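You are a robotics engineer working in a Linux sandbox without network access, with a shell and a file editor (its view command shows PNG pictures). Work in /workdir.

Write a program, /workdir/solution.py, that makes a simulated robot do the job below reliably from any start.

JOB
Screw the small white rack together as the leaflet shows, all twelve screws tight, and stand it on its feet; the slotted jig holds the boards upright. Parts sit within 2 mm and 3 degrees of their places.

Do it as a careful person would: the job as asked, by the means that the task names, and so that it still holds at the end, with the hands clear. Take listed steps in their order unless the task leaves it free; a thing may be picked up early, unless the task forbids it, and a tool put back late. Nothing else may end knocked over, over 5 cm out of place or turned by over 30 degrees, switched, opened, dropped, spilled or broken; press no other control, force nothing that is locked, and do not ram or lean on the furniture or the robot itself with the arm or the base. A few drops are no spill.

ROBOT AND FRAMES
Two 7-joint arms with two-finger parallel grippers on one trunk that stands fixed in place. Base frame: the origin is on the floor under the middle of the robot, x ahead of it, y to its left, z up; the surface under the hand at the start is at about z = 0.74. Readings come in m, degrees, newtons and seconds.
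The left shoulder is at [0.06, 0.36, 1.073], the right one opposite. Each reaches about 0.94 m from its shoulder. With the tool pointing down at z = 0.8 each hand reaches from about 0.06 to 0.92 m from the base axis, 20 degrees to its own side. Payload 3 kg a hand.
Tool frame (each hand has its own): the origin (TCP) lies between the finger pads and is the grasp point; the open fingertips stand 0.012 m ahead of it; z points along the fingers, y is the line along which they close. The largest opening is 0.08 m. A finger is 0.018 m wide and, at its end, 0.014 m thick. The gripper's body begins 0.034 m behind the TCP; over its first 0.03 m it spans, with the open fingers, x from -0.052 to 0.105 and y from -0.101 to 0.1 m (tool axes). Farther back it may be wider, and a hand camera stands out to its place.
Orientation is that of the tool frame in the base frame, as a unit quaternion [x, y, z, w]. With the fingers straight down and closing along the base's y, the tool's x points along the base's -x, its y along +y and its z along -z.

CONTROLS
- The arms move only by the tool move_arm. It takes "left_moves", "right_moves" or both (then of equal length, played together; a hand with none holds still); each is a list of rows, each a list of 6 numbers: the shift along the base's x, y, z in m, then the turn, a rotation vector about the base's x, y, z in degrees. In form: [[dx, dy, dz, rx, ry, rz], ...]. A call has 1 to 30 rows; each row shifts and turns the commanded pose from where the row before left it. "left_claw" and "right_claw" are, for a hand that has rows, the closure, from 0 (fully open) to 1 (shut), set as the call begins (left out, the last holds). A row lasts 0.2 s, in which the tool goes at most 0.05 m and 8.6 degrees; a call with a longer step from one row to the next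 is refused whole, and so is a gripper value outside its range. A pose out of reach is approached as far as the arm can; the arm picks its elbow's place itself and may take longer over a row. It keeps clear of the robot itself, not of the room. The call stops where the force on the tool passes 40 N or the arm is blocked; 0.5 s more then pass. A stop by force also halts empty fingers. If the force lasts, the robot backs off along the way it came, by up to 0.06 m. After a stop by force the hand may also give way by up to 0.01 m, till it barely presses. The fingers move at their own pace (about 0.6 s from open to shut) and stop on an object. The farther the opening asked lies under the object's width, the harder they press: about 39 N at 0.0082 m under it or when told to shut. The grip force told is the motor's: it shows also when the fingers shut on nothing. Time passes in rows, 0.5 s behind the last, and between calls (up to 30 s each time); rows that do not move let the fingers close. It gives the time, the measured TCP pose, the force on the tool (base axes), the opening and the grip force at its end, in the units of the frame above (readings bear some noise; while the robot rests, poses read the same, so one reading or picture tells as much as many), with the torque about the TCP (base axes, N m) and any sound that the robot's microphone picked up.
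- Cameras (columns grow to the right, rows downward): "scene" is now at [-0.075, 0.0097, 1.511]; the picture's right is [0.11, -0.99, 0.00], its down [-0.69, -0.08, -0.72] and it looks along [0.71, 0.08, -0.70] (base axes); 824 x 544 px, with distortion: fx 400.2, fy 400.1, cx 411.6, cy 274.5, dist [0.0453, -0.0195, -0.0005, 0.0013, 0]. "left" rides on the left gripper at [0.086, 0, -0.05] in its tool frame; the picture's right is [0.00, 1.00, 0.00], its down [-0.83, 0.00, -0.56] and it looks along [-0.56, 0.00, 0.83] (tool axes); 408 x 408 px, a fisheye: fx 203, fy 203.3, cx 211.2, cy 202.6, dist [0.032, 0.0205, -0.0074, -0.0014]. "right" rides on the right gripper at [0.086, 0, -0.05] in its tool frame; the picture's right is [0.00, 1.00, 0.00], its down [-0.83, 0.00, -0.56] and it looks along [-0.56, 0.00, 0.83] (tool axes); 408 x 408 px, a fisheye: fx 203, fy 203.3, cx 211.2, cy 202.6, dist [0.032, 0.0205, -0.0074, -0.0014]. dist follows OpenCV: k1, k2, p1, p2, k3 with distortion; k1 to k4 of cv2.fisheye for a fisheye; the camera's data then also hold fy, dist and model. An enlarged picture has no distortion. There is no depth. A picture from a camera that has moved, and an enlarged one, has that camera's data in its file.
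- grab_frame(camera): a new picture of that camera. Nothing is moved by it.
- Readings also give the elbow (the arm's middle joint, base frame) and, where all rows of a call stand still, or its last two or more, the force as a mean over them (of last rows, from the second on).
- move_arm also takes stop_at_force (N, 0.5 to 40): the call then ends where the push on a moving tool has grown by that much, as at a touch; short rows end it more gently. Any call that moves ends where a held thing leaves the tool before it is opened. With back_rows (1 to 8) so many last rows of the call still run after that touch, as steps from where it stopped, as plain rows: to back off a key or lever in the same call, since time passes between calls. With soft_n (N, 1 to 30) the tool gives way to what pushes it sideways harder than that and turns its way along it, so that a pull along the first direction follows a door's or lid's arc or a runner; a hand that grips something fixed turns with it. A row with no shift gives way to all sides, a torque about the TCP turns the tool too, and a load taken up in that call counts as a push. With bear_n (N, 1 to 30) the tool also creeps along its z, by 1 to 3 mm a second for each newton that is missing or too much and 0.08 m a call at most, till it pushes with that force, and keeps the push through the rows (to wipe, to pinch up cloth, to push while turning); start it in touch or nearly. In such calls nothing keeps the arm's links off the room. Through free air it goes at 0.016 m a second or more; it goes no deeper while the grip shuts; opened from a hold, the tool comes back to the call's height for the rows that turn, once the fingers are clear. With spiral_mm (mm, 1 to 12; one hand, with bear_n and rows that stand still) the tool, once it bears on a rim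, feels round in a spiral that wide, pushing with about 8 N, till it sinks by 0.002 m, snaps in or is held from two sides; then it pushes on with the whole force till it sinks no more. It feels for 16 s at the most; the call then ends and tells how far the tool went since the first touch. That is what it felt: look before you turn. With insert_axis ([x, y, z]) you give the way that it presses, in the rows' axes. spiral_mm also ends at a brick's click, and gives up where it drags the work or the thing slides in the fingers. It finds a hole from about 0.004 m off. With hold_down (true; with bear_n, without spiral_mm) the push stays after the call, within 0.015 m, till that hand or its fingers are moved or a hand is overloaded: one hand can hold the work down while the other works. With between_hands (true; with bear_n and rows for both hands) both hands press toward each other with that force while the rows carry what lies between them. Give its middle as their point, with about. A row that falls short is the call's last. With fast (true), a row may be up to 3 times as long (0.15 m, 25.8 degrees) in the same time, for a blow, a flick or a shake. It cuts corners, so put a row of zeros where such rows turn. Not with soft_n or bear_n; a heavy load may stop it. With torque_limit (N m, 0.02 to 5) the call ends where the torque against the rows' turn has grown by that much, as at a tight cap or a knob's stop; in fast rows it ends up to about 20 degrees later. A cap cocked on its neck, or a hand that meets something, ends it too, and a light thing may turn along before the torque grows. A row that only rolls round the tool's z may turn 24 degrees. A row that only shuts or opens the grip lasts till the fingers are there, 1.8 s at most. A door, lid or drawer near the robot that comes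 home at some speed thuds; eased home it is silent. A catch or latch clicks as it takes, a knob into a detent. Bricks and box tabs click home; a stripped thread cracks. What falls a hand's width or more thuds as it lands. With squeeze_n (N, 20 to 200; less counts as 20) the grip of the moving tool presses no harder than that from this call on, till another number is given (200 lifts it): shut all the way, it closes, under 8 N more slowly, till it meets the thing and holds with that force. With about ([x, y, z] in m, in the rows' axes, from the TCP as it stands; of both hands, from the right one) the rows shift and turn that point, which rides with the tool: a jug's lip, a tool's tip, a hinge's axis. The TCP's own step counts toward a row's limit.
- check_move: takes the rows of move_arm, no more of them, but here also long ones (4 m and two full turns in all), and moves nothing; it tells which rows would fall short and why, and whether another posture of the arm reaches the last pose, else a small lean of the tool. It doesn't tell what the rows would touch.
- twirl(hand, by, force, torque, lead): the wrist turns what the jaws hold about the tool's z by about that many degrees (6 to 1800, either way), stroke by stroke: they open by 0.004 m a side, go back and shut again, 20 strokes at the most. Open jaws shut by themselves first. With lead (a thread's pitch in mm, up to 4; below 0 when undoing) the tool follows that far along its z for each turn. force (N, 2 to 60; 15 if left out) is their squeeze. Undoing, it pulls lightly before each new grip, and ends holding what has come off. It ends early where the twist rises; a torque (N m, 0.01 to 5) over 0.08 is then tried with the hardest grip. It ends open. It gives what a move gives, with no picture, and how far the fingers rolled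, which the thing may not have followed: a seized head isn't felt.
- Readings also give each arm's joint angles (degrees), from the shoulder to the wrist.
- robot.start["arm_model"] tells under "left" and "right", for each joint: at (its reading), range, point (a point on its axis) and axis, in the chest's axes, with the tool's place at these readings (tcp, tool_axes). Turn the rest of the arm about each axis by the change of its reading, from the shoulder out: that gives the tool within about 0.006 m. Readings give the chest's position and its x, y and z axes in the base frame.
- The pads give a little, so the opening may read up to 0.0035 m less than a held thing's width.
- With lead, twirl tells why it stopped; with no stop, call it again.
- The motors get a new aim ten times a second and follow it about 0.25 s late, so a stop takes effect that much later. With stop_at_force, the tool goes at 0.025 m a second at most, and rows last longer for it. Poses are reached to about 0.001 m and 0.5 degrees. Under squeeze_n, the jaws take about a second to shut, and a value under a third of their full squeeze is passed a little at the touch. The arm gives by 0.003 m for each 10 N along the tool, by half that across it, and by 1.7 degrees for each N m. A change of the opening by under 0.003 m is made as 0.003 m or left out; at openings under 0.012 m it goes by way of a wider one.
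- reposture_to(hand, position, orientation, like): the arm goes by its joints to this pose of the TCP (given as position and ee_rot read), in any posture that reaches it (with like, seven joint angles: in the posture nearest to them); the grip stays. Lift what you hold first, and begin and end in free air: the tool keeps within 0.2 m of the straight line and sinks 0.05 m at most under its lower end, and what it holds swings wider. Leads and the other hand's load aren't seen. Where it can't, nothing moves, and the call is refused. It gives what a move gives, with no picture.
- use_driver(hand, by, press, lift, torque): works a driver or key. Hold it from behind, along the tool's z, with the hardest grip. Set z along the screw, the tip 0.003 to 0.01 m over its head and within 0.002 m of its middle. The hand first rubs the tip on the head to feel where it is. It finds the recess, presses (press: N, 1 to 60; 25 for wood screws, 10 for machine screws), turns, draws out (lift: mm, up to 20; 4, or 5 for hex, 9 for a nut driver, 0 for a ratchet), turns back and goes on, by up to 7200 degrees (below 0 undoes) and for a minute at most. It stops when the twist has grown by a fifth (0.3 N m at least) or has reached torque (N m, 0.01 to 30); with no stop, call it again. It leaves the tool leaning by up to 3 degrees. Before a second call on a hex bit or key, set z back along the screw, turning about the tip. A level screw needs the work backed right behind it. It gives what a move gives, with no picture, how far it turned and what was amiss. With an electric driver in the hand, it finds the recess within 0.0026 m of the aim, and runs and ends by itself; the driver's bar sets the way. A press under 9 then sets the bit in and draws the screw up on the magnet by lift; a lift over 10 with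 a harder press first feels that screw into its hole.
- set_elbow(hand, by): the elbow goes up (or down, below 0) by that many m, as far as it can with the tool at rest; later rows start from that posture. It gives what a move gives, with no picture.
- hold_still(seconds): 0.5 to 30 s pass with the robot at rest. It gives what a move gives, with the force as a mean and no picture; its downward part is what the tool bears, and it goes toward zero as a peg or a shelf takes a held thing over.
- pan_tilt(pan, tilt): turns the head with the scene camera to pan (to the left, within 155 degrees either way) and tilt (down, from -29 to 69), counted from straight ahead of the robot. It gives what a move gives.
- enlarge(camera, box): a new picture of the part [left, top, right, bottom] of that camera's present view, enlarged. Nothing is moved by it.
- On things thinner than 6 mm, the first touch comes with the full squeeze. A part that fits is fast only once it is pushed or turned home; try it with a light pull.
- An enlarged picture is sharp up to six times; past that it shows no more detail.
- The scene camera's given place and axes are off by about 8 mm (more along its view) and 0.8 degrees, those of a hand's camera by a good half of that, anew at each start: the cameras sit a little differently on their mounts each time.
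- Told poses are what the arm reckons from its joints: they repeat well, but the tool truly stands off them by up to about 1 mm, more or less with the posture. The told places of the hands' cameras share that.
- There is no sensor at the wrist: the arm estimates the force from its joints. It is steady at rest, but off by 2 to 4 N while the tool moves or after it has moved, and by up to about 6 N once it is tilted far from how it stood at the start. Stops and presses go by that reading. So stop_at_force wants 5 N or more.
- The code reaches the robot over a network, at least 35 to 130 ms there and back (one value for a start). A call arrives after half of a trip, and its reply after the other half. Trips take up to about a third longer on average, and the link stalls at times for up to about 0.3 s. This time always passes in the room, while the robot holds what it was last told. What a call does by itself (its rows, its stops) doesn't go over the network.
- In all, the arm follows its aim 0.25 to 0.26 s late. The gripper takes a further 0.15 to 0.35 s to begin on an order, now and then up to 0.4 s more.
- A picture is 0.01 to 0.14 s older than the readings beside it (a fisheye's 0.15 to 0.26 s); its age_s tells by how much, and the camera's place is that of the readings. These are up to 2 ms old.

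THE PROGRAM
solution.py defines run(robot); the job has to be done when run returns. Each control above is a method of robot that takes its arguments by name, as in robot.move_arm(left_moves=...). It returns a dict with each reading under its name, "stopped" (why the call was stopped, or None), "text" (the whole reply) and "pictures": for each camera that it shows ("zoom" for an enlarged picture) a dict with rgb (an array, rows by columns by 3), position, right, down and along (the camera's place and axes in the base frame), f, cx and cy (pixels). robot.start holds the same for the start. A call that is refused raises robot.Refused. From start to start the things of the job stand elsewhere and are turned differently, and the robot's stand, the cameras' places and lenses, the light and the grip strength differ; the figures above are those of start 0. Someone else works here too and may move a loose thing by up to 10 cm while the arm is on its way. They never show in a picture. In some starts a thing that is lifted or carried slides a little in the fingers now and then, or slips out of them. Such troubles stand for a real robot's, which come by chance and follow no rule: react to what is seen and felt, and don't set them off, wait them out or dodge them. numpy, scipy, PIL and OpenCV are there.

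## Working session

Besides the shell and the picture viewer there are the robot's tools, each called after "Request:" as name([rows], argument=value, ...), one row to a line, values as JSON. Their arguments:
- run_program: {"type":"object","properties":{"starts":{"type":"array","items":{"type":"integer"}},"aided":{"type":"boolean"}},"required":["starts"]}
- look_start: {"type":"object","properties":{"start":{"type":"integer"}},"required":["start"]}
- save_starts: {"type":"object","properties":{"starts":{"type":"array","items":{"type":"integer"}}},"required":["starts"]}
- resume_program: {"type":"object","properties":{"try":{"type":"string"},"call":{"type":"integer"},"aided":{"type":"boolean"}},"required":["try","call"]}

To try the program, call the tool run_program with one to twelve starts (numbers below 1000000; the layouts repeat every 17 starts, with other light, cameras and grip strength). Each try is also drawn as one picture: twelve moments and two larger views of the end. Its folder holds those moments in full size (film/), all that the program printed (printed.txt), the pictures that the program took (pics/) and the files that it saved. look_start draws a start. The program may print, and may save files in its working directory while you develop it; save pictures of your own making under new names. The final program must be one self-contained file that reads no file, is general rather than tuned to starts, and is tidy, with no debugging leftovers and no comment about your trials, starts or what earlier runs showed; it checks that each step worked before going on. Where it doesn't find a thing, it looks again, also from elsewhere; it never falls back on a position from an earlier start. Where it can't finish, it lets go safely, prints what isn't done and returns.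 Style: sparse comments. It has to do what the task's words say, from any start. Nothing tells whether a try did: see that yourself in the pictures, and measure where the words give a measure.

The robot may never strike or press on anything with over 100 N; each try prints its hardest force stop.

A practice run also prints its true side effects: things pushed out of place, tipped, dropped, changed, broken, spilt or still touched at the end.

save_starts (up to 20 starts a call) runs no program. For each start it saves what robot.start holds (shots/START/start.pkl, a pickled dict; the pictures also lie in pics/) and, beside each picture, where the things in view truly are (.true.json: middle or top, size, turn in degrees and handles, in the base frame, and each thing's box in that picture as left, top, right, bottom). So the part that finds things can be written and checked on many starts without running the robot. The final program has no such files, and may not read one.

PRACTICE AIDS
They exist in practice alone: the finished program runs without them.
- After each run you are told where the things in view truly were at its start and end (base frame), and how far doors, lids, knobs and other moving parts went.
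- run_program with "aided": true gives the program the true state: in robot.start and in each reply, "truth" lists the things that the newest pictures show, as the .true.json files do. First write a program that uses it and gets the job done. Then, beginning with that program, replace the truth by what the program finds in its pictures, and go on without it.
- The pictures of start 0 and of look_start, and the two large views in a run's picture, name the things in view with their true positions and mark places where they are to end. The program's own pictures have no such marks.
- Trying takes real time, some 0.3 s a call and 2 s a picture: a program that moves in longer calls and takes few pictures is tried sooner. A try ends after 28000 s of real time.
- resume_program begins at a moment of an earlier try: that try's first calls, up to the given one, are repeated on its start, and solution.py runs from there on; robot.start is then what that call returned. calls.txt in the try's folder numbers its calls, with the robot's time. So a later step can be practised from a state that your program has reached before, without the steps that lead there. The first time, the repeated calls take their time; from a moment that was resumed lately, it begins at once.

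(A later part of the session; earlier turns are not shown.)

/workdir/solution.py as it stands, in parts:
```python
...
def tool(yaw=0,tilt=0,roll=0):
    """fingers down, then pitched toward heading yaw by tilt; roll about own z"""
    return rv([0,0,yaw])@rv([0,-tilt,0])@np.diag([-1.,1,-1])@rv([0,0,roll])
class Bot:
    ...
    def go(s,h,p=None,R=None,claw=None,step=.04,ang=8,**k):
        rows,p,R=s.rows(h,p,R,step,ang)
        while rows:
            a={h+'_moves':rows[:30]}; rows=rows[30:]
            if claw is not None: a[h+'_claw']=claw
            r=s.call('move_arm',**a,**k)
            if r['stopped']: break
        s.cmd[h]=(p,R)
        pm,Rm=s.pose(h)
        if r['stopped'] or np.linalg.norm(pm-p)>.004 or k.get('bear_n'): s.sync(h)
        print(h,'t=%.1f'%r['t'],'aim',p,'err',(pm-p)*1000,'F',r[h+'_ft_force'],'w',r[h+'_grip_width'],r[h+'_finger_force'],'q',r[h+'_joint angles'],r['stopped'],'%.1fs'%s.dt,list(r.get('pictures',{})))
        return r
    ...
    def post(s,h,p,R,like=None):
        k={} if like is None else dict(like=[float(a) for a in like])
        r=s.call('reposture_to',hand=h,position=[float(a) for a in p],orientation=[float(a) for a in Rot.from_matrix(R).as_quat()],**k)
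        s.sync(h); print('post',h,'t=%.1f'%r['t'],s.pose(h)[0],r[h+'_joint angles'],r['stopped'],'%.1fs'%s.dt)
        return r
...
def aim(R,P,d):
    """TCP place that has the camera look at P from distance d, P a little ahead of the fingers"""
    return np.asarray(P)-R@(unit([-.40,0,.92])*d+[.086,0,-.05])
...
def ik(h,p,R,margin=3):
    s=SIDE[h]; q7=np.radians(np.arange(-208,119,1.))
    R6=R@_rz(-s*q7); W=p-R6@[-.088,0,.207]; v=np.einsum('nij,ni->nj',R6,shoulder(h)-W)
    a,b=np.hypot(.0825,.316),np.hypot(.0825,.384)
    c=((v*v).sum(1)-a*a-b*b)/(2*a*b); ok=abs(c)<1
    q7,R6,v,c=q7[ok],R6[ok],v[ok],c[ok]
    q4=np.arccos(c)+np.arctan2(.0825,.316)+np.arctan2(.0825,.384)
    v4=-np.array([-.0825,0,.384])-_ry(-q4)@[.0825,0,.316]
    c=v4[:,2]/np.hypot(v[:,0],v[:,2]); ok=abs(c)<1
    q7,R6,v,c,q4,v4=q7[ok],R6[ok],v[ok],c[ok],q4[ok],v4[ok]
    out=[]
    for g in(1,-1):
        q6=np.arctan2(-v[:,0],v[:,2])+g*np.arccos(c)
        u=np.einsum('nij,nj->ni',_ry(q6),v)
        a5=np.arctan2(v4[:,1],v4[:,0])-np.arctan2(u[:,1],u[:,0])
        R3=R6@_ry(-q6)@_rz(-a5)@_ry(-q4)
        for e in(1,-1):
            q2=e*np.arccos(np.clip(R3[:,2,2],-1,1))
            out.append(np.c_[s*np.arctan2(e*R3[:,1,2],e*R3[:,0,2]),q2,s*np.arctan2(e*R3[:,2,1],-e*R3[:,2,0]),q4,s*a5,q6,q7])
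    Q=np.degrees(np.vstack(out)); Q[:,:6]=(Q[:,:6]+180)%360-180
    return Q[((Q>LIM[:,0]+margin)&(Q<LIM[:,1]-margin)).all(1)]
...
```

View /tmp/a.png

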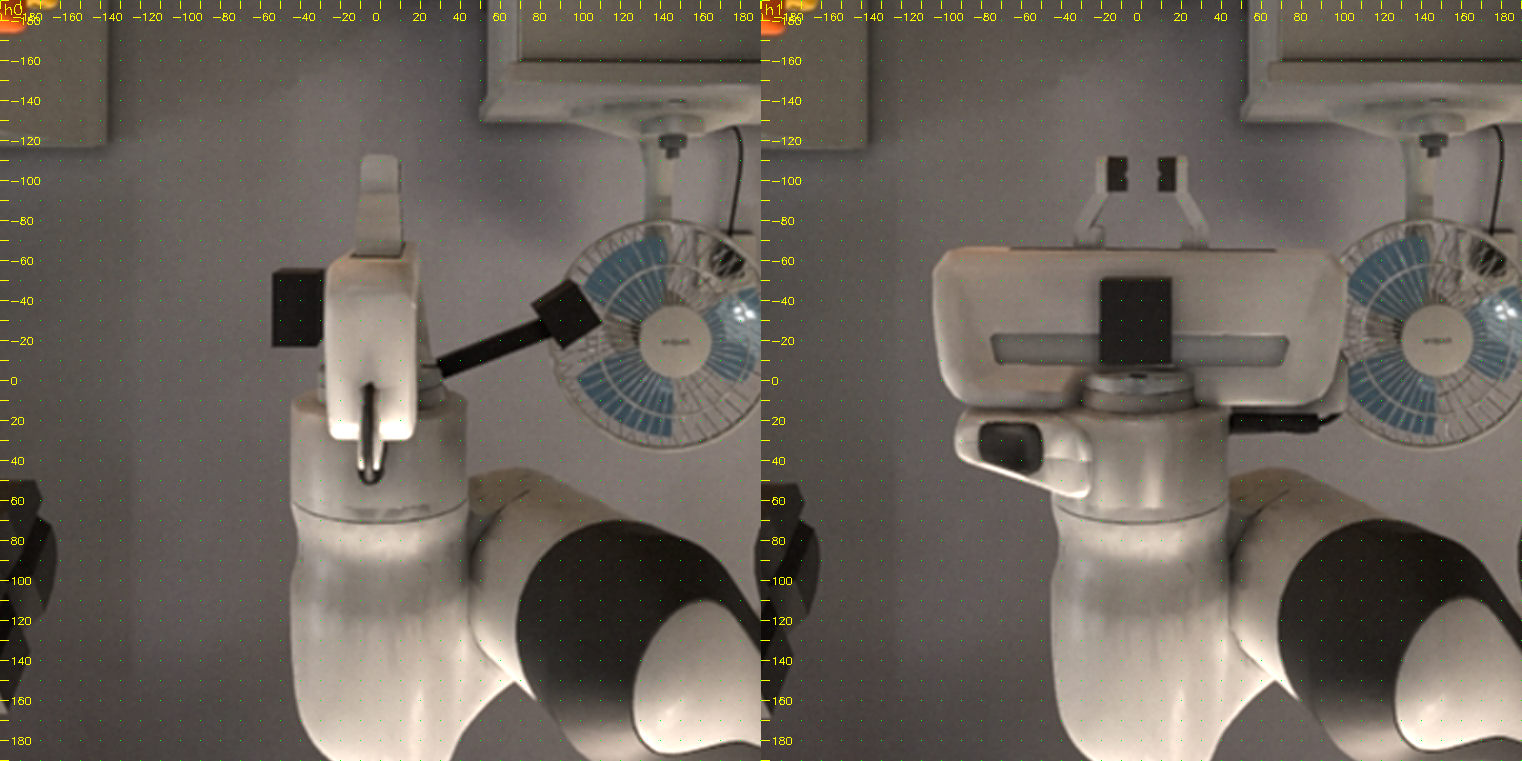

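```bash
cd /workdir; python - <<'E'
import pickle,numpy as np
from scipy.spatial.transform import Rotation as Rot
np.set_printoptions(precision=4,suppress=True,linewidth=170)
for s in range(0,17,2):
    r=pickle.load(open(f'shots/{s}/start.pkl','rb')); o=[]
    for h in('left','right'):
        c=r['pictures'][h]; R=Rot.from_quat(r[h+'_ee_rot']).as_matrix(); o+=[(np.array(c['position'])-r[h+'_position'])@R, np.array(c['along'])@R,np.array([c['f'],c['cx'],c['cy']])]
    print(s,*o,r['head pan, tilt'], r['chest position'])
print(r.keys()); print(r['pictures']['left'].keys())
E
cat runs/010_start0/pics/004_zoom.json; echo; cat runs/011_start0/pics/*scene.json | head -c 700
```

```text
0 [ 0.086   0.0011 -0.0506] [-0.5633 -0.0001  0.8263] [203.  211.2 202.6] [ 0.0858 -0.0001 -0.0506] [-0.5633 -0.0012  0.8262] [203.  211.2 202.6] [6.2, 44.1] [-0.0001, -0.0001, 1.0728]
2 [ 0.0868  0.001  -0.0506] [-0.5634 -0.0008  0.8261] [203.  211.2 202.6] [ 0.0859  0.0004 -0.051 ] [-0.5636 -0.0006  0.8261] [203.  211.2 202.6] [7.5, 42.1] [-0.0, -0.0001, 1.0729]
4 [ 0.0851 -0.0008 -0.0508] [-0.5627  0.0017  0.8267] [203.  211.2 202.6] [ 0.0864 -0.0005 -0.0507] [-0.5613  0.0013  0.8275] [203.  211.2 202.6] [-3.3, 43.7] [0.0001, 0.0001, 1.073]
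6 [ 0.0866  0.001  -0.0505] [-0.5617  0.0017  0.8274] [203.  211.2 202.6] [ 0.0859  0.0004 -0.0507] [-0.5626  0.002   0.8267] [203.  211.2 202.6] [1.0, 44.8] [-0.0, 0.0, 1.0729]
8 [ 0.086   0.0012 -0.0505] [-0.5639  0.0017  0.8259] [203.  211.2 202.6] [ 0.0859  0.     -0.0505] [-0.5638  0.0021  0.8259] [203.  211.2 202.6] [-1.1, 45.9] [-0.0002, 0.0001, 1.073]
10 [ 0.0868 -0.0015 -0.0509] [-0.5637  0.0007  0.8259] [203.  211.2 202.6] [ 0.0866  0.0001 -0.0507] [-0.5633  0.0012  0.8263] [203.  211.2 202.6] [2.3, 44.6] [0.0001, 0.0002, 1.0729]
12 [ 0.0859 -0.0011 -0.0505] [-0.5619 -0.0018  0.8272] [203.  211.2 202.6] [ 0.0866 -0.0006 -0.0507] [-0.5617 -0.0013  0.8273] [203.  211.2 202.6] [3.7, 44.9] [0.0001, 0.0, 1.0729]
14 [ 0.0876  0.     -0.051 ] [-0.5619  0.0006  0.8272] [203.  211.2 202.6] [ 0.0866  0.0005 -0.0504] [-0.5626  0.0005  0.8268] [203.  211.2 202.6] [3.8, 44.1] [0.0002, -0.0, 1.073]
16 [ 0.0864 -0.0009 -0.0507] [-0.5631 -0.0017  0.8264] [203.  211.2 202.6] [ 0.0867  0.0001 -0.0506] [-0.5636 -0.0019  0.8261] [203.  211.2 202.6] [-0.4, 45.4] [-0.0, -0.0001, 1.073]
dict_keys(['stopped', 'text', 't', 'left_position', 'left_ee_rot', 'left_ft_force', 'left_wrist_torque', 'left_grip_width', 'left_finger_force', 'left_joint angles', 'left_elbow', 'right_position', 'right_ee_rot', 'right_ft_force', 'right_wrist_torque', 'right_grip_width', 'right_finger_force', 'right_joint angles', 'right_elbow', 'chest position', 'chest axes', 'head pan, tilt', 'pictures', 'arm_model'])
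dict_keys(['position', 'right', 'down', 'along', 'f', 'cx', 'cy', 'fy', 'dist', 'model', 'age_s', 'rgb'])
{"position": [0.5706, -0.3382, 0.8146], "right": [-0.2758, 0.9612, -0.0003], "down": [0.792, 0.2274, 0.5665], "along": [0.5447, 0.1561, -0.824], "f": 909.4, "cx": 209.7, "cy": -123.5, "age_s": 0.197}
{"position": [-0.075, 0.0097, 1.511], "right": [0.1081, -0.9941, 0.0], "down": [-0.6916, -0.0752, -0.7183], "along": [0.7141, 0.0777, -0.6957], "f": 400.2, "cx": 411.6, "cy": 274.5, "fy": 400.1, "dist": [0.0453, -0.0195, -0.0005, 0.0013, 0], "model": "radial", "age_s": 0.043}{"position": [-0.0689, -0.0166, 1.5257], "right": [-0.1722, -0.9851, 0.0], "down": [-0.5658, 0.0989, -0.8186], "along": [0.8064, -0.1409, -0.5744], "f": 400.2, "cx": 411.6, "cy": 274.5, "fy": 400.1, "dist": [0.0453, -0.0195, -0.0005, 0.0013, 0], "model": "radial", "age_s": 0.035}
```

```bash
mkdir -p /workdir/src && cd /workdir/src && cat > a_geometry.py <<'EOF'
"""Assemble the desk rack: boards into the jig, frames on top, twelve screws, then stand it up."""
import itertools

import cv2
import numpy as np
from scipy.optimize import least_squares
from scipy.spatial.transform import Rotation

X, Y, Z = np.eye(3)


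class Trouble(Exception):
    """A step did not work out."""


class Bump(Trouble):
    """A move was stopped or fell short."""


class Lost(Trouble):
    """The held thing left the fingers."""


# ---------------------------------------------------------------- geometry

def unit(v):
    v = np.asarray(v, float)
    return v / np.linalg.norm(v, axis=-1, keepdims=True)


def wrap(degrees, period=360):
    return (degrees + period / 2) % period - period / 2


def spin(degrees):
    return Rotation.from_rotvec(np.asarray(degrees, float), degrees=True).as_matrix()


def spin_of(matrix):
    return Rotation.from_matrix(matrix).as_rotvec(degrees=True)


def spin_between(a, b):
    axis = np.cross(unit(a), unit(b))
    sine = np.linalg.norm(axis)
    return spin(axis / max(sine, 1e-12) * np.degrees(np.arctan2(sine, unit(a) @ unit(b))))


def heading(v):
    return np.degrees(np.arctan2(v[1], v[0]))


def level(yaw):
    return np.array([np.cos(np.radians(yaw)), np.sin(np.radians(yaw)), 0.0])


def attitude(yaw=0, tilt=0, roll=0):
    """Fingers down, pitched toward the heading; with roll 0 the camera is on the near side."""
    return spin(Z * yaw) @ spin(-Y * tilt) @ np.diag([-1.0, 1, -1]) @ spin(Z * roll)


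class Pose:
    def __init__(self, p=(0, 0, 0), R=None):
        self.p = np.array(p, float)
        self.R = np.eye(3) if R is None else np.array(R, float)

    @staticmethod
    def flat(x, y, z, yaw):
        return Pose((x, y, z), spin(Z * yaw))

    @staticmethod
    def holding(local, place, R):
        """The pose with axes R that has its point `local` at `place`."""
        return Pose(np.asarray(place) - R @ np.asarray(local), R)

    def __call__(self, points):
        return self.p + np.asarray(points, float) @ self.R.T

    def __matmul__(self, other):
        return Pose(self(other.p), self.R @ other.R)

    def __add__(self, shift):
        return Pose(self.p + shift, self.R)

    @property
    def yaw(self):
        return heading(self.R[:, 0])

    def local(self, points):
        return (np.asarray(points, float) - self.p) @ self.R

    def inverse(self):
        return Pose(-self.p @ self.R, self.R.T)

    def at_height(self, z):
        return Pose((self.p[0], self.p[1], z), self.R)

    def turned(self, R, about=None):
        about = self.p if about is None else about
        return Pose(about + R @ (self.p - about), R @ self.R)

    def nudged(self, six):
        """Shifted (m) and turned (degrees) in its own axes."""
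        return self @ Pose(six[:3], spin(six[3:]))

    def apart(self, other):
        return np.linalg.norm(other.p - self.p), np.linalg.norm(spin_of(other.R @ self.R.T))

    def toward(self, other, step, turn, about=(0, 0, 0)):
        """Poses on the way to another; the own point `about` goes straight."""
        start, end, twist = self(about), other(about), spin_of(other.R @ self.R.T)
        angle = np.linalg.norm(twist)
        way = np.linalg.norm(end - start) + np.radians(angle) * np.linalg.norm(about)
        count = max(1, int(np.ceil(max(way / step, angle / turn))))
        return [Pose.holding(about, start + (end - start) * k, spin(twist * k) @ self.R)
                for k in np.arange(1, count + 1) / count]


class Boxes:
    """Oriented boxes: middles, axes and half sizes."""

    def __init__(self, *spans):
        spans = np.array(spans, float).reshape(-1, 3, 2)
        self.c, self.h = spans.mean(2), np.ptp(spans, axis=2) / 2
        self.R = np.tile(np.eye(3), (len(spans), 1, 1))

    @staticmethod
    def of(c, R, h):
        boxes = Boxes()
        boxes.c, boxes.R, boxes.h = c, R, h
        return boxes

    def __add__(self, other):
        return Boxes.of(*(np.concatenate([getattr(self, k), getattr(other, k)]) for k in 'cRh'))

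    def at(self, pose):
        return Boxes.of(pose(self.c), pose.R @ self.R, self.h)

    def gap(self, other):
        """A lower bound of the distance to the other boxes, by separating axes."""
        if not len(self.c) or not len(other.c):
            return 1.0
        C = np.einsum('aki,bkj->abij', self.R, other.R)
        t = np.einsum('aki,abk->abi', self.R, other.c[None] - self.c[:, None])
        A, ha, hb = abs(C), self.h[:, None], other.h[None]
        gaps = np.maximum((abs(t) - ha - (A * hb[:, :, None]).sum(3)).max(2),
                          (abs((C * t[..., None]).sum(2)) - hb - (A * ha[..., None]).sum(2)).max(2))
        a, b = np.nonzero(gaps < 0.03)
        if len(a):
            C, A, t, ha, hb = C[a, b], A[a, b], t[a, b, :, None], self.h[a, :, None], other.h[b, None]
            i, j = [1, 2, 0], [2, 0, 1]
            cross = (abs(t[:, j] * C[:, i] - t[:, i] * C[:, j]) - ha[:, i] * A[:, j] - ha[:, j] * A[:, i]
                     - hb[..., i] * A[..., j] - hb[..., j] * A[..., i])
            sine = np.sqrt(np.maximum(1 - C * C, 0))
            cross = np.where(sine > 0.02, cross / np.maximum(sine, 0.02), -1)
            gaps[a, b] = np.maximum(gaps[a, b], cross.max((1, 2)))
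        return gaps.min()

    def edges(self):
        """Each edge as its two ends and the outward normals of its two faces."""
        found = []
        for c, R, h in zip(self.c, self.R, self.h):
            for axis, s, t in itertools.product(range(3), (-1, 1), (-1, 1)):
                i, j = (axis + 1) % 3, (axis + 2) % 3
                middle = c + s * h[i] * R[:, i] + t * h[j] * R[:, j]
                found.append([middle - h[axis] * R[:, axis], middle + h[axis] * R[:, axis], s * R[:, i], t * R[:, j]])
        return np.array(found)

    def hide(self, eye, points):
        """Which of the points lie behind a box, seen from the eye."""
        start = np.einsum('bki,bk->bi', self.R, eye - self.c)[None]
        way = np.einsum('bki,nk->nbi', self.R, points - eye)
        way = np.where(abs(way) < 1e-9, 1e-9, way)
        near, far = (-self.h + 3e-4 - start) / way, (self.h - 3e-4 - start) / way
        enter, leave = np.minimum(near, far).max(2), np.maximum(near, far).min(2)
        return ((enter < leave) & (enter < 1) & (leave > 0)).any(1)
EOF
cat > b_arm.py <<'EOF'


# ---------------------------------------------------------------- the arms

JOINT_RANGE = np.array([[-164, 164], [-99, 99], [-164, 164], [38, 174], [-164, 164], [-33, 179], [-209, 119.0]])
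UPPER_ARM, FOREARM, WRIST = np.array([[0.0825, 0, 0.316], [-0.0825, 0, 0.384], [-0.088, 0, 0.207]])
FINGERTIP = 0.012
OPEN = 0.08
CAMERA = Pose((0.0863, 0, -0.0506), spin(-Y * 34.24) @ spin(Z * 90))
HAND = Boxes([(-0.023, 0.023), (-0.104, 0.104), (-0.07, -0.034)],
             [(-0.031, 0.031), (-0.104, 0.104), (-0.125, -0.07)],
             [(-0.053, -0.02), (-0.018, 0.018), (-0.084, -0.044)],
             [(0.02, 0.085), (-0.009, 0.009), (-0.1, -0.068)],
             [(-0.046, 0.046), (-0.046, 0.046), (-0.3, -0.11)],
             [(-0.075, 0.075), (-0.1, 0.1), (-0.16, -0.11)]
             ) + Boxes([(-0.0135, 0.0135), (-0.0135, 0.0135), (-0.026, 0.0)]).at(CAMERA)


def fingers(width):
    spans = [[(-0.009, 0.009), (0, 0.0148), (-0.006, FINGERTIP)],
             [(-0.01, 0.01), (0, 0.02), (-0.016, -0.006)],
             [(-0.0105, 0.0105), (0, 0.026), (-0.034, -0.016)]]
    one = Boxes(*spans).at(Pose(Y * width / 2))
    return one + one.at(Pose(R=spin(Z * 180)))


def turn_z(angle):
    c, s, zero = np.cos(angle), np.sin(angle), np.zeros_like(angle)
    return np.stack([c, -s, zero, s, c, zero, zero, zero, zero + 1], -1).reshape(np.shape(angle) + (3, 3))


def turn_y(angle):
    c, s, zero = np.cos(angle), np.sin(angle), np.zeros_like(angle)
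    return np.stack([c, zero, s, zero, zero + 1, zero, -s, zero, c], -1).reshape(np.shape(angle) + (3, 3))


class Linkage:
    """Kinematics of one arm; sign is +1 for the right one."""

    def __init__(self, sign):
        self.sign = sign
        self.shoulder = np.array([0.06, -0.36 * sign, 1.073])

    def frames(self, joints):
        q, s = np.radians(joints), self.sign
        upper = turn_z(s * q[0]) @ turn_y(q[1]) @ turn_z(s * q[2])
        fore = upper @ turn_y(q[3])
        last = fore @ turn_z(s * q[4]) @ turn_y(q[5])
        elbow = self.shoulder + upper @ UPPER_ARM
        wrist = elbow + fore @ FOREARM
        return (Pose(wrist, fore), Pose(wrist, fore @ turn_z(s * q[4])), Pose(wrist, last),
                Pose(wrist + last @ WRIST, last @ turn_z(s * q[6])))

    def boxes(self, joints):
        fore, tube, last, _ = self.frames(joints)
        side = sorted(self.sign * np.array([-0.06, 0.125]))
        return (Boxes([(-0.06, 0.15), (-0.08, 0.08), (-0.45, -0.22)]).at(fore)
                + Boxes([(-0.058, 0.058), side, (-0.24, 0.055)]).at(tube)
                + Boxes([(-0.09, 0.05), (-0.05, 0.05), (-0.05, 0.055)]).at(last))

    def postures(self, pose, margin=4):
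        """All joint sets that reach the pose, one for each step of the last joint."""
        s, q7 = self.sign, np.radians(np.arange(-208, 119, 1.0))
        last = pose.R @ turn_z(-s * q7)
        back = np.einsum('nij,ni->nj', last, self.shoulder - pose.p + last @ WRIST)
        a, b = np.linalg.norm(UPPER_ARM), np.linalg.norm(FOREARM)
        cosine = ((back * back).sum(1) - a * a - b * b) / (2 * a * b)
        q4 = np.arccos(np.clip(cosine, -1, 1)) + np.arcsin(UPPER_ARM[0] / a) - np.arcsin(FOREARM[0] / b)
        seen = -FOREARM - turn_y(-q4) @ UPPER_ARM
        share = seen[:, 2] / np.hypot(back[:, 0], back[:, 2])
        good = (abs(cosine) < 1) & (abs(share) < 1)
        q7, last, back, q4, seen, share = (v[good] for v in (q7, last, back, q4, seen, share))
        found = []
        for branch in (1, -1):
            q6 = np.arctan2(-back[:, 0], back[:, 2]) + branch * np.arccos(share)
            u = np.einsum('nij,nj->ni', turn_y(q6), back)
            q5 = np.arctan2(seen[:, 1], seen[:, 0]) - np.arctan2(u[:, 1], u[:, 0])
            upper = last @ turn_y(-q6) @ turn_z(-q5) @ turn_y(-q4)
            for e in (1, -1):
                found.append(np.c_[s * np.arctan2(e * upper[:, 1, 2], e * upper[:, 0, 2]),
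                                   e * np.arccos(np.clip(upper[:, 2, 2], -1, 1)),
                                   s * np.arctan2(e * upper[:, 2, 1], -e * upper[:, 2, 0]), q4, s * q5, q6, q7])
        joints = np.degrees(np.vstack(found))
        joints[:, :6] = wrap(joints[:, :6])
        return joints[((joints > JOINT_RANGE[:, 0] + margin) & (joints < JOINT_RANGE[:, 1] - margin)).all(1)]

    def easy(self, pose, margin=4):
        """The posture with the elbow up and the wrist unflipped, or None."""
        joints = self.postures(pose, margin)
        joints = joints[(abs(joints[:, 4]) < 75) & (abs(joints[:, 2]) < 50) & (abs(joints[:, 0]) < 75)]
        return joints[(joints[:, 2] ** 2 + 0.1 * joints[:, 4] ** 2).argmin()] if len(joints) else None


class Arm:
    def __init__(self, bench, side):
        self.bench, self.side = bench, side
        self.links = Linkage(1 if side == 'right' else -1)
        self.mount = CAMERA
        self.load = Boxes()
        self.offset = np.zeros(3)
        self.aim = self.told

    def reading(self, name):
        return self.bench.state[f'{self.side}_{name}']

    @property
    def told(self):
        return Pose(self.offset + self.reading('position'), Rotation.from_quat(self.reading('ee_rot')).as_matrix())

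    @property
    def joints(self):
        return np.array(self.reading('joint angles'))

    @property
    def width(self):
        return self.reading('grip_width')

    @property
    def force(self):
        return np.array(self.reading('ft_force'))

    def hand(self, pose, width=None):
        return (HAND + fingers(self.width if width is None else width) + self.load).at(pose)

    def body(self):
        return self.hand(self.told) + self.links.boxes(self.joints)

    def move(self, *poses, width=None, step=0.045, turn=8.0, rest=0, about=(0, 0, 0), feel=False, **options):
        """Go through the poses. With `feel`, a stop is told instead of raised."""
        path = [self.aim]
        for pose in poses:
            path += path[-1].toward(pose, step, turn, about)
        rows = [[*map(float, b.p - a.p), *map(float, spin_of(b.R @ a.R.T))] for a, b in zip(path, path[1:])]
        rows += [[0.0] * 6] * max(rest, 0 if rows else 1)
        if width is not None:
            options[f'{self.side}_claw'] = float(np.clip(1 - width / OPEN, 0, 1))
        for first in range(0, len(rows), 30):
            stopped = self.bench.call('move_arm', **{f'{self.side}_moves': rows[first:first + 30]}, **options)['stopped']
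            if stopped:
                self.aim = self.told
                if feel:
                    return stopped
                raise Bump(stopped)
        self.aim = path[-1]
        distance, angle = self.aim.apart(self.told)
        if not feel and (distance > 0.012 or angle > 5):
            self.aim = self.told
            raise Bump(f'the {self.side} arm fell short by {distance * 1000:.0f} mm, {angle:.0f} degrees')
        return None

    def reposture(self, pose, joints):
        reply = self.bench.call('reposture_to', hand=self.side, position=(pose.p - self.offset).tolist(),
                                orientation=Rotation.from_matrix(pose.R).as_quat().tolist(), like=joints.tolist())
        self.aim = self.told
        if reply['stopped']:
            raise Bump(reply['stopped'])

    def look(self, points, pad=8):
        """An enlarged picture of the hand camera that takes in the points."""
        lens = self.bench.lens[self.side]
        local = (self.told @ self.mount).local(np.reshape(points, (-1, 3)))
        radius = np.hypot(local[:, 0], local[:, 1]) + 1e-9
        angle = np.minimum(np.arctan2(radius, local[:, 2]), 1.2)
        angle *= 1 + sum(k * angle ** (2 * n + 2) for n, k in enumerate(lens['dist']))
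        pixels = np.array([lens['cx'], lens['cy']]) + lens['f'] * local[:, :2] * (angle / radius)[:, None]
        view = View(self.bench.enlarge(self.side, pixels, pad), self.mount)
        self.offset += view.tool.p - self.told.p
        return view

    def exact(self):
        """The tool's pose by the camera's data, which are steadier than the readings."""
        return self.look(self.told(Z * FINGERTIP)).tool
EOF
cat > c_view.py <<'EOF'


# ---------------------------------------------------------------- pictures

class View:
    """An undistorted picture with its camera's pose."""

    def __init__(self, picture, mount=None):
        self.rgb = np.asarray(picture['rgb'])
        self.f, self.c = picture['f'], np.array([picture['cx'], picture['cy']])
        axes = np.c_[picture['right'], picture['down'], picture['along']]
        self.pose = Pose(picture['position'], Rotation.from_matrix(axes).as_matrix())
        self.tool = self.pose @ CAMERA.inverse()
        if mount is not None:
            self.pose = self.tool @ mount
        self.log = np.log(self.rgb.astype(np.float32) + 12)

    def project(self, points):
        local = self.pose.local(points)
        return self.c + self.f * local[..., :2] / np.maximum(local[..., 2:], 1e-4)

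    def rays(self, pixels):
        flat = (np.asarray(pixels, float) - self.c) / self.f
        return unit(np.concatenate([flat, np.ones_like(flat[..., :1])], -1) @ self.pose.R.T)

    def hit(self, pixels, point, normal=Z):
        """Where the pixels' rays meet a plane."""
        rays = self.rays(pixels)
        return self.pose.p + rays * (((point - self.pose.p) @ normal) / (rays @ normal))[..., None]

    def sees(self, points, border=2):
        pixels = self.project(points)
        return ((pixels > border) & (pixels < np.array(self.rgb.shape[1::-1]) - 1 - border)).all(-1)

    def scale(self, point):
        """Pixels to the metre at a point."""
        return self.f / self.pose.local(point)[..., 2]

    def sample(self, pixels, image=None):
        pixels = np.asarray(pixels, np.float32)
        return cv2.remap(self.log if image is None else image, pixels[..., 0], pixels[..., 1], cv2.INTER_LINEAR,
                         borderMode=cv2.BORDER_REPLICATE)

    def plan(self, points):
        """The picture (log of RGB) at a grid of points, smoothed to suit the grid."""
        rows, columns = points.shape[:2]
        pitch = np.linalg.norm(points[0, 1] - points[0, 0]) * abs(self.scale(points[rows // 2, columns // 2]))
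        image = cv2.GaussianBlur(self.log, (0, 0), min(0.4 * pitch, 5)) if pitch > 1.3 else None
        return self.sample(self.project(points), image)


def grid(pose, half, pitch):
    """Points on the pose's xy plane; rows run along its y, columns along its x."""
    nx, ny = (int(round(h / pitch)) for h in np.broadcast_to(half, 2))
    y, x = np.mgrid[-ny:ny + 1, -nx:nx + 1] * pitch
    return pose(np.dstack([x, y, np.zeros_like(x)]))
EOF
cat > /workdir/dev/bench0.py <<'EOF'

import pickle,time
np.set_printoptions(precision=4,suppress=True,linewidth=170)
class Bench0:
    def __init__(self, robot):
        self.robot, self.state = robot, robot.start
        self.lens = dict(robot.start['pictures'])
        self.left, self.right = Arm(self, 'left'), Arm(self, 'right')
        self.log=[]; self.tag=''
    def call(self, name, **arguments):
        reply = getattr(self.robot, name)(**arguments)
        if 'left_position' in reply: self.state = reply
        self.reply=reply
        return reply
    def enlarge(self, camera, pixels, pad):
        size = np.array(self.lens[camera]['rgb'].shape[1::-1], float)
        low, high = np.clip(pixels.min(0) - pad, 0, size), np.clip(pixels.max(0) + pad, 0, size)
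        half = size / 2 * np.clip(((high - low) / size).max(), 1 / 6, 1)
        middle = np.clip((low + high) / 2, half, size - half)
        box = [int(round(v)) for v in (*(middle - half), *(middle + half))]
        z=self.call('enlarge', camera=camera, box=box)['pictures']['zoom']
        self.log.append((self.tag,camera,z,self.reply.get('truth')))
        return z
    def scene(self,points):
        c=self.lens['scene']; d=(np.asarray(points)-c['position'])@np.c_[c['right'],c['down'],c['along']]
        return View(self.enlarge('scene',np.array([c['cx'],c['cy']])+c['f']*d[:,:2]/d[:,2:],4))
EOF
cat > /workdir/dev/e.sh <<'EOF'
#!/bin/bash
# e.sh file... : src files given by letter, then stdin
cd /workdir; cat $(for l in $1; do ls src/${l}_*.py; done) $2 - > solution.py
EOF
chmod +x /workdir/dev/e.sh; cd /workdir; cat src/a_* src/b_* src/c_* > /tmp/m.py; python - <<'E'
import sys,time; sys.path.insert(0,'/tmp')
from m import *
np.set_printoptions(precision=3,suppress=True,linewidth=170)
print(CAMERA.R)
L=Linkage(1); q=[8.2, 4.4, 4.7, 122.0, -0.5, 53.6, 13.2]; T=L.frames(q)[-1]; print(T.p,T.R, L.easy(T))
t=time.time(); [L.easy(T) for i in range(100)]; print((time.time()-t)/100)
t=time.time(); [(HAND+fingers(.02)).at(T).gap(HAND.at(T+[0,.1,.1])+HAND) for i in range(100)]; print((time.time()-t)/100)
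for z in (.755,.8,.9,.96,1.05,1.14):
  o=[]
  for tilt in (-15,0,10,20,25,35,45,60):
    r=.6
    while L.easy(Pose(L.shoulder*[1,1,0]+[r,0,z],attitude(0,tilt))) is not None: r+=.004
    o.append(r)
  print(z,np.array(o))
E
```

```text
[[ 0.    -0.827 -0.563]
 [ 1.     0.     0.   ]
 [ 0.    -0.563  0.827]]
[ 0.599 -0.237  1.013] [[-1.     0.     0.   ]
 [ 0.     1.    -0.001]
 [-0.    -0.001 -1.   ]] [ 11.099   4.387   1.759 122.     -0.22   53.599  13.   ]
0.0005014109611511231
0.0003225088119506836
0.755 [0.74  0.796 0.824 0.852 0.864 0.876 0.6   0.6  ]
0.8 [0.744 0.8   0.832 0.86  0.872 0.888 0.6   0.6  ]
0.9 [0.744 0.804 0.836 0.868 0.88  0.904 0.92  0.6  ]
0.96 [0.736 0.796 0.832 0.868 0.88  0.904 0.924 0.6  ]
1.05 [0.716 0.78  0.82  0.856 0.872 0.9   0.92  0.6  ]
1.14 [0.684 0.748 0.792 0.828 0.848 0.88  0.908 0.932]
```

```bash
cd /workdir; dev/e.sh "a b c" dev/bench0.py <<'EOF'
def viewpoint(target,yaw,tilt,ahead,distance):
    return Pose.holding(CAMERA.p+distance*np.array([-np.sin(np.radians(ahead)),0,np.cos(np.radians(ahead))]),target,attitude(yaw,tilt))
def run(robot):
    b=Bench0(robot); L,R=b.left,b.right
    PL,PR=Pose((.42,.52,1.06),attitude(0,0)),Pose((.42,-.44,1.06),attitude(0,0))
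    L.move(L.aim.at_height(1.06),PL); R.move(R.aim.at_height(1.06),PR)
    b.call('pan_tilt',pan=0,tilt=45); r=b.call('grab_frame',camera='scene'); b.lens['scene']=r['pictures']['scene']; T=r['truth']
    get=lambda n:[t for t in T if t['name']==n]
    b.tag='scene'
    for y0,y1 in((-.05,.7),(-.65,.1)): b.scene([(x,y,.76) for x in(.5,1.) for y in(y0,y1)])
    F=sorted(get('small ladder frame'),key=lambda t:t['centre'][2]); A=Pose.flat(*F[0]['centre'][:2],.754,F[0]['yaw']).nudged(np.array([-.02,0,0,0,0,0]))
    B=Pose.flat(*F[1]['centre'][:2],.772,F[1]['yaw']).nudged(np.array([-.02,0,0,0,0,0]))
    H=np.array(get('screw holder')[0]['centre']); H[2]=.75; J=np.array(get('slotted jig')[0]['centre']); J[2]=.78
    D=np.mean([t['centre'] for t in get('small shelf board')],0); D[2]=.843
    box=lambda c,hx,hy:[c+[x,y,0] for x in(-hx,hx) for y in(-hy,hy)]
    def see(arm,pose,pts,tag):
        if arm.links.easy(pose) is None: print('skip',tag); return
        arm.move(pose,rest=2); b.tag=tag; arm.look(pts)
    for arm in(L,R):
        az=heading(A.p-arm.links.shoulder)*.5
        arm.move(viewpoint(A.p,az,10,20,.23).at_height(1.06))
        for dy,t,a,d,s in((0,10,20,.23,0),(50,10,28,.26,0),(0,15,20,.24,-.07),(-50,10,28,.26,0),(0,15,20,.24,.07),(0,35,8,.22,0),(0,-5,45,.32,0),(0,25,-5,.32,0)):
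            see(arm,viewpoint(A.p,az+dy,t,a,d)+level(az+90)*s,A(box(np.zeros(3),.11,.035)),'cal')
        if arm is L:
            for dy in(.08,-.04): see(L,viewpoint(J+[0,dy,0],-15,25,5,.26),box(J,.08,.15),'jig')
            L.move(L.aim.at_height(1.05))
            for dy in(-.1,0,.1): see(L,viewpoint(D+[0,dy,0],0,15,5,.26),box(D,.13,.12),'boards')
            see(L,viewpoint(B.p,0,15,10,.28),B(box(np.zeros(3),.18,.08)),'B')
            L.move(PL)
        else:
            R.move(R.aim.at_height(1.08))
            for dy in(.12,0,-.12):
                see(R,viewpoint(H+[0,dy,0],0,15,-1,.31),box(H+[-.02,dy*.5,0],.16,.13),'holder')
                b.tag='driver'; R.look(box(H+[.09,.044,.1],.03,.03)+box(H+[.09,.044,.22],.03,.03))
    pickle.dump((b.log,T),open('log.pkl','wb'))
EOF
```

```text
(no output)
```

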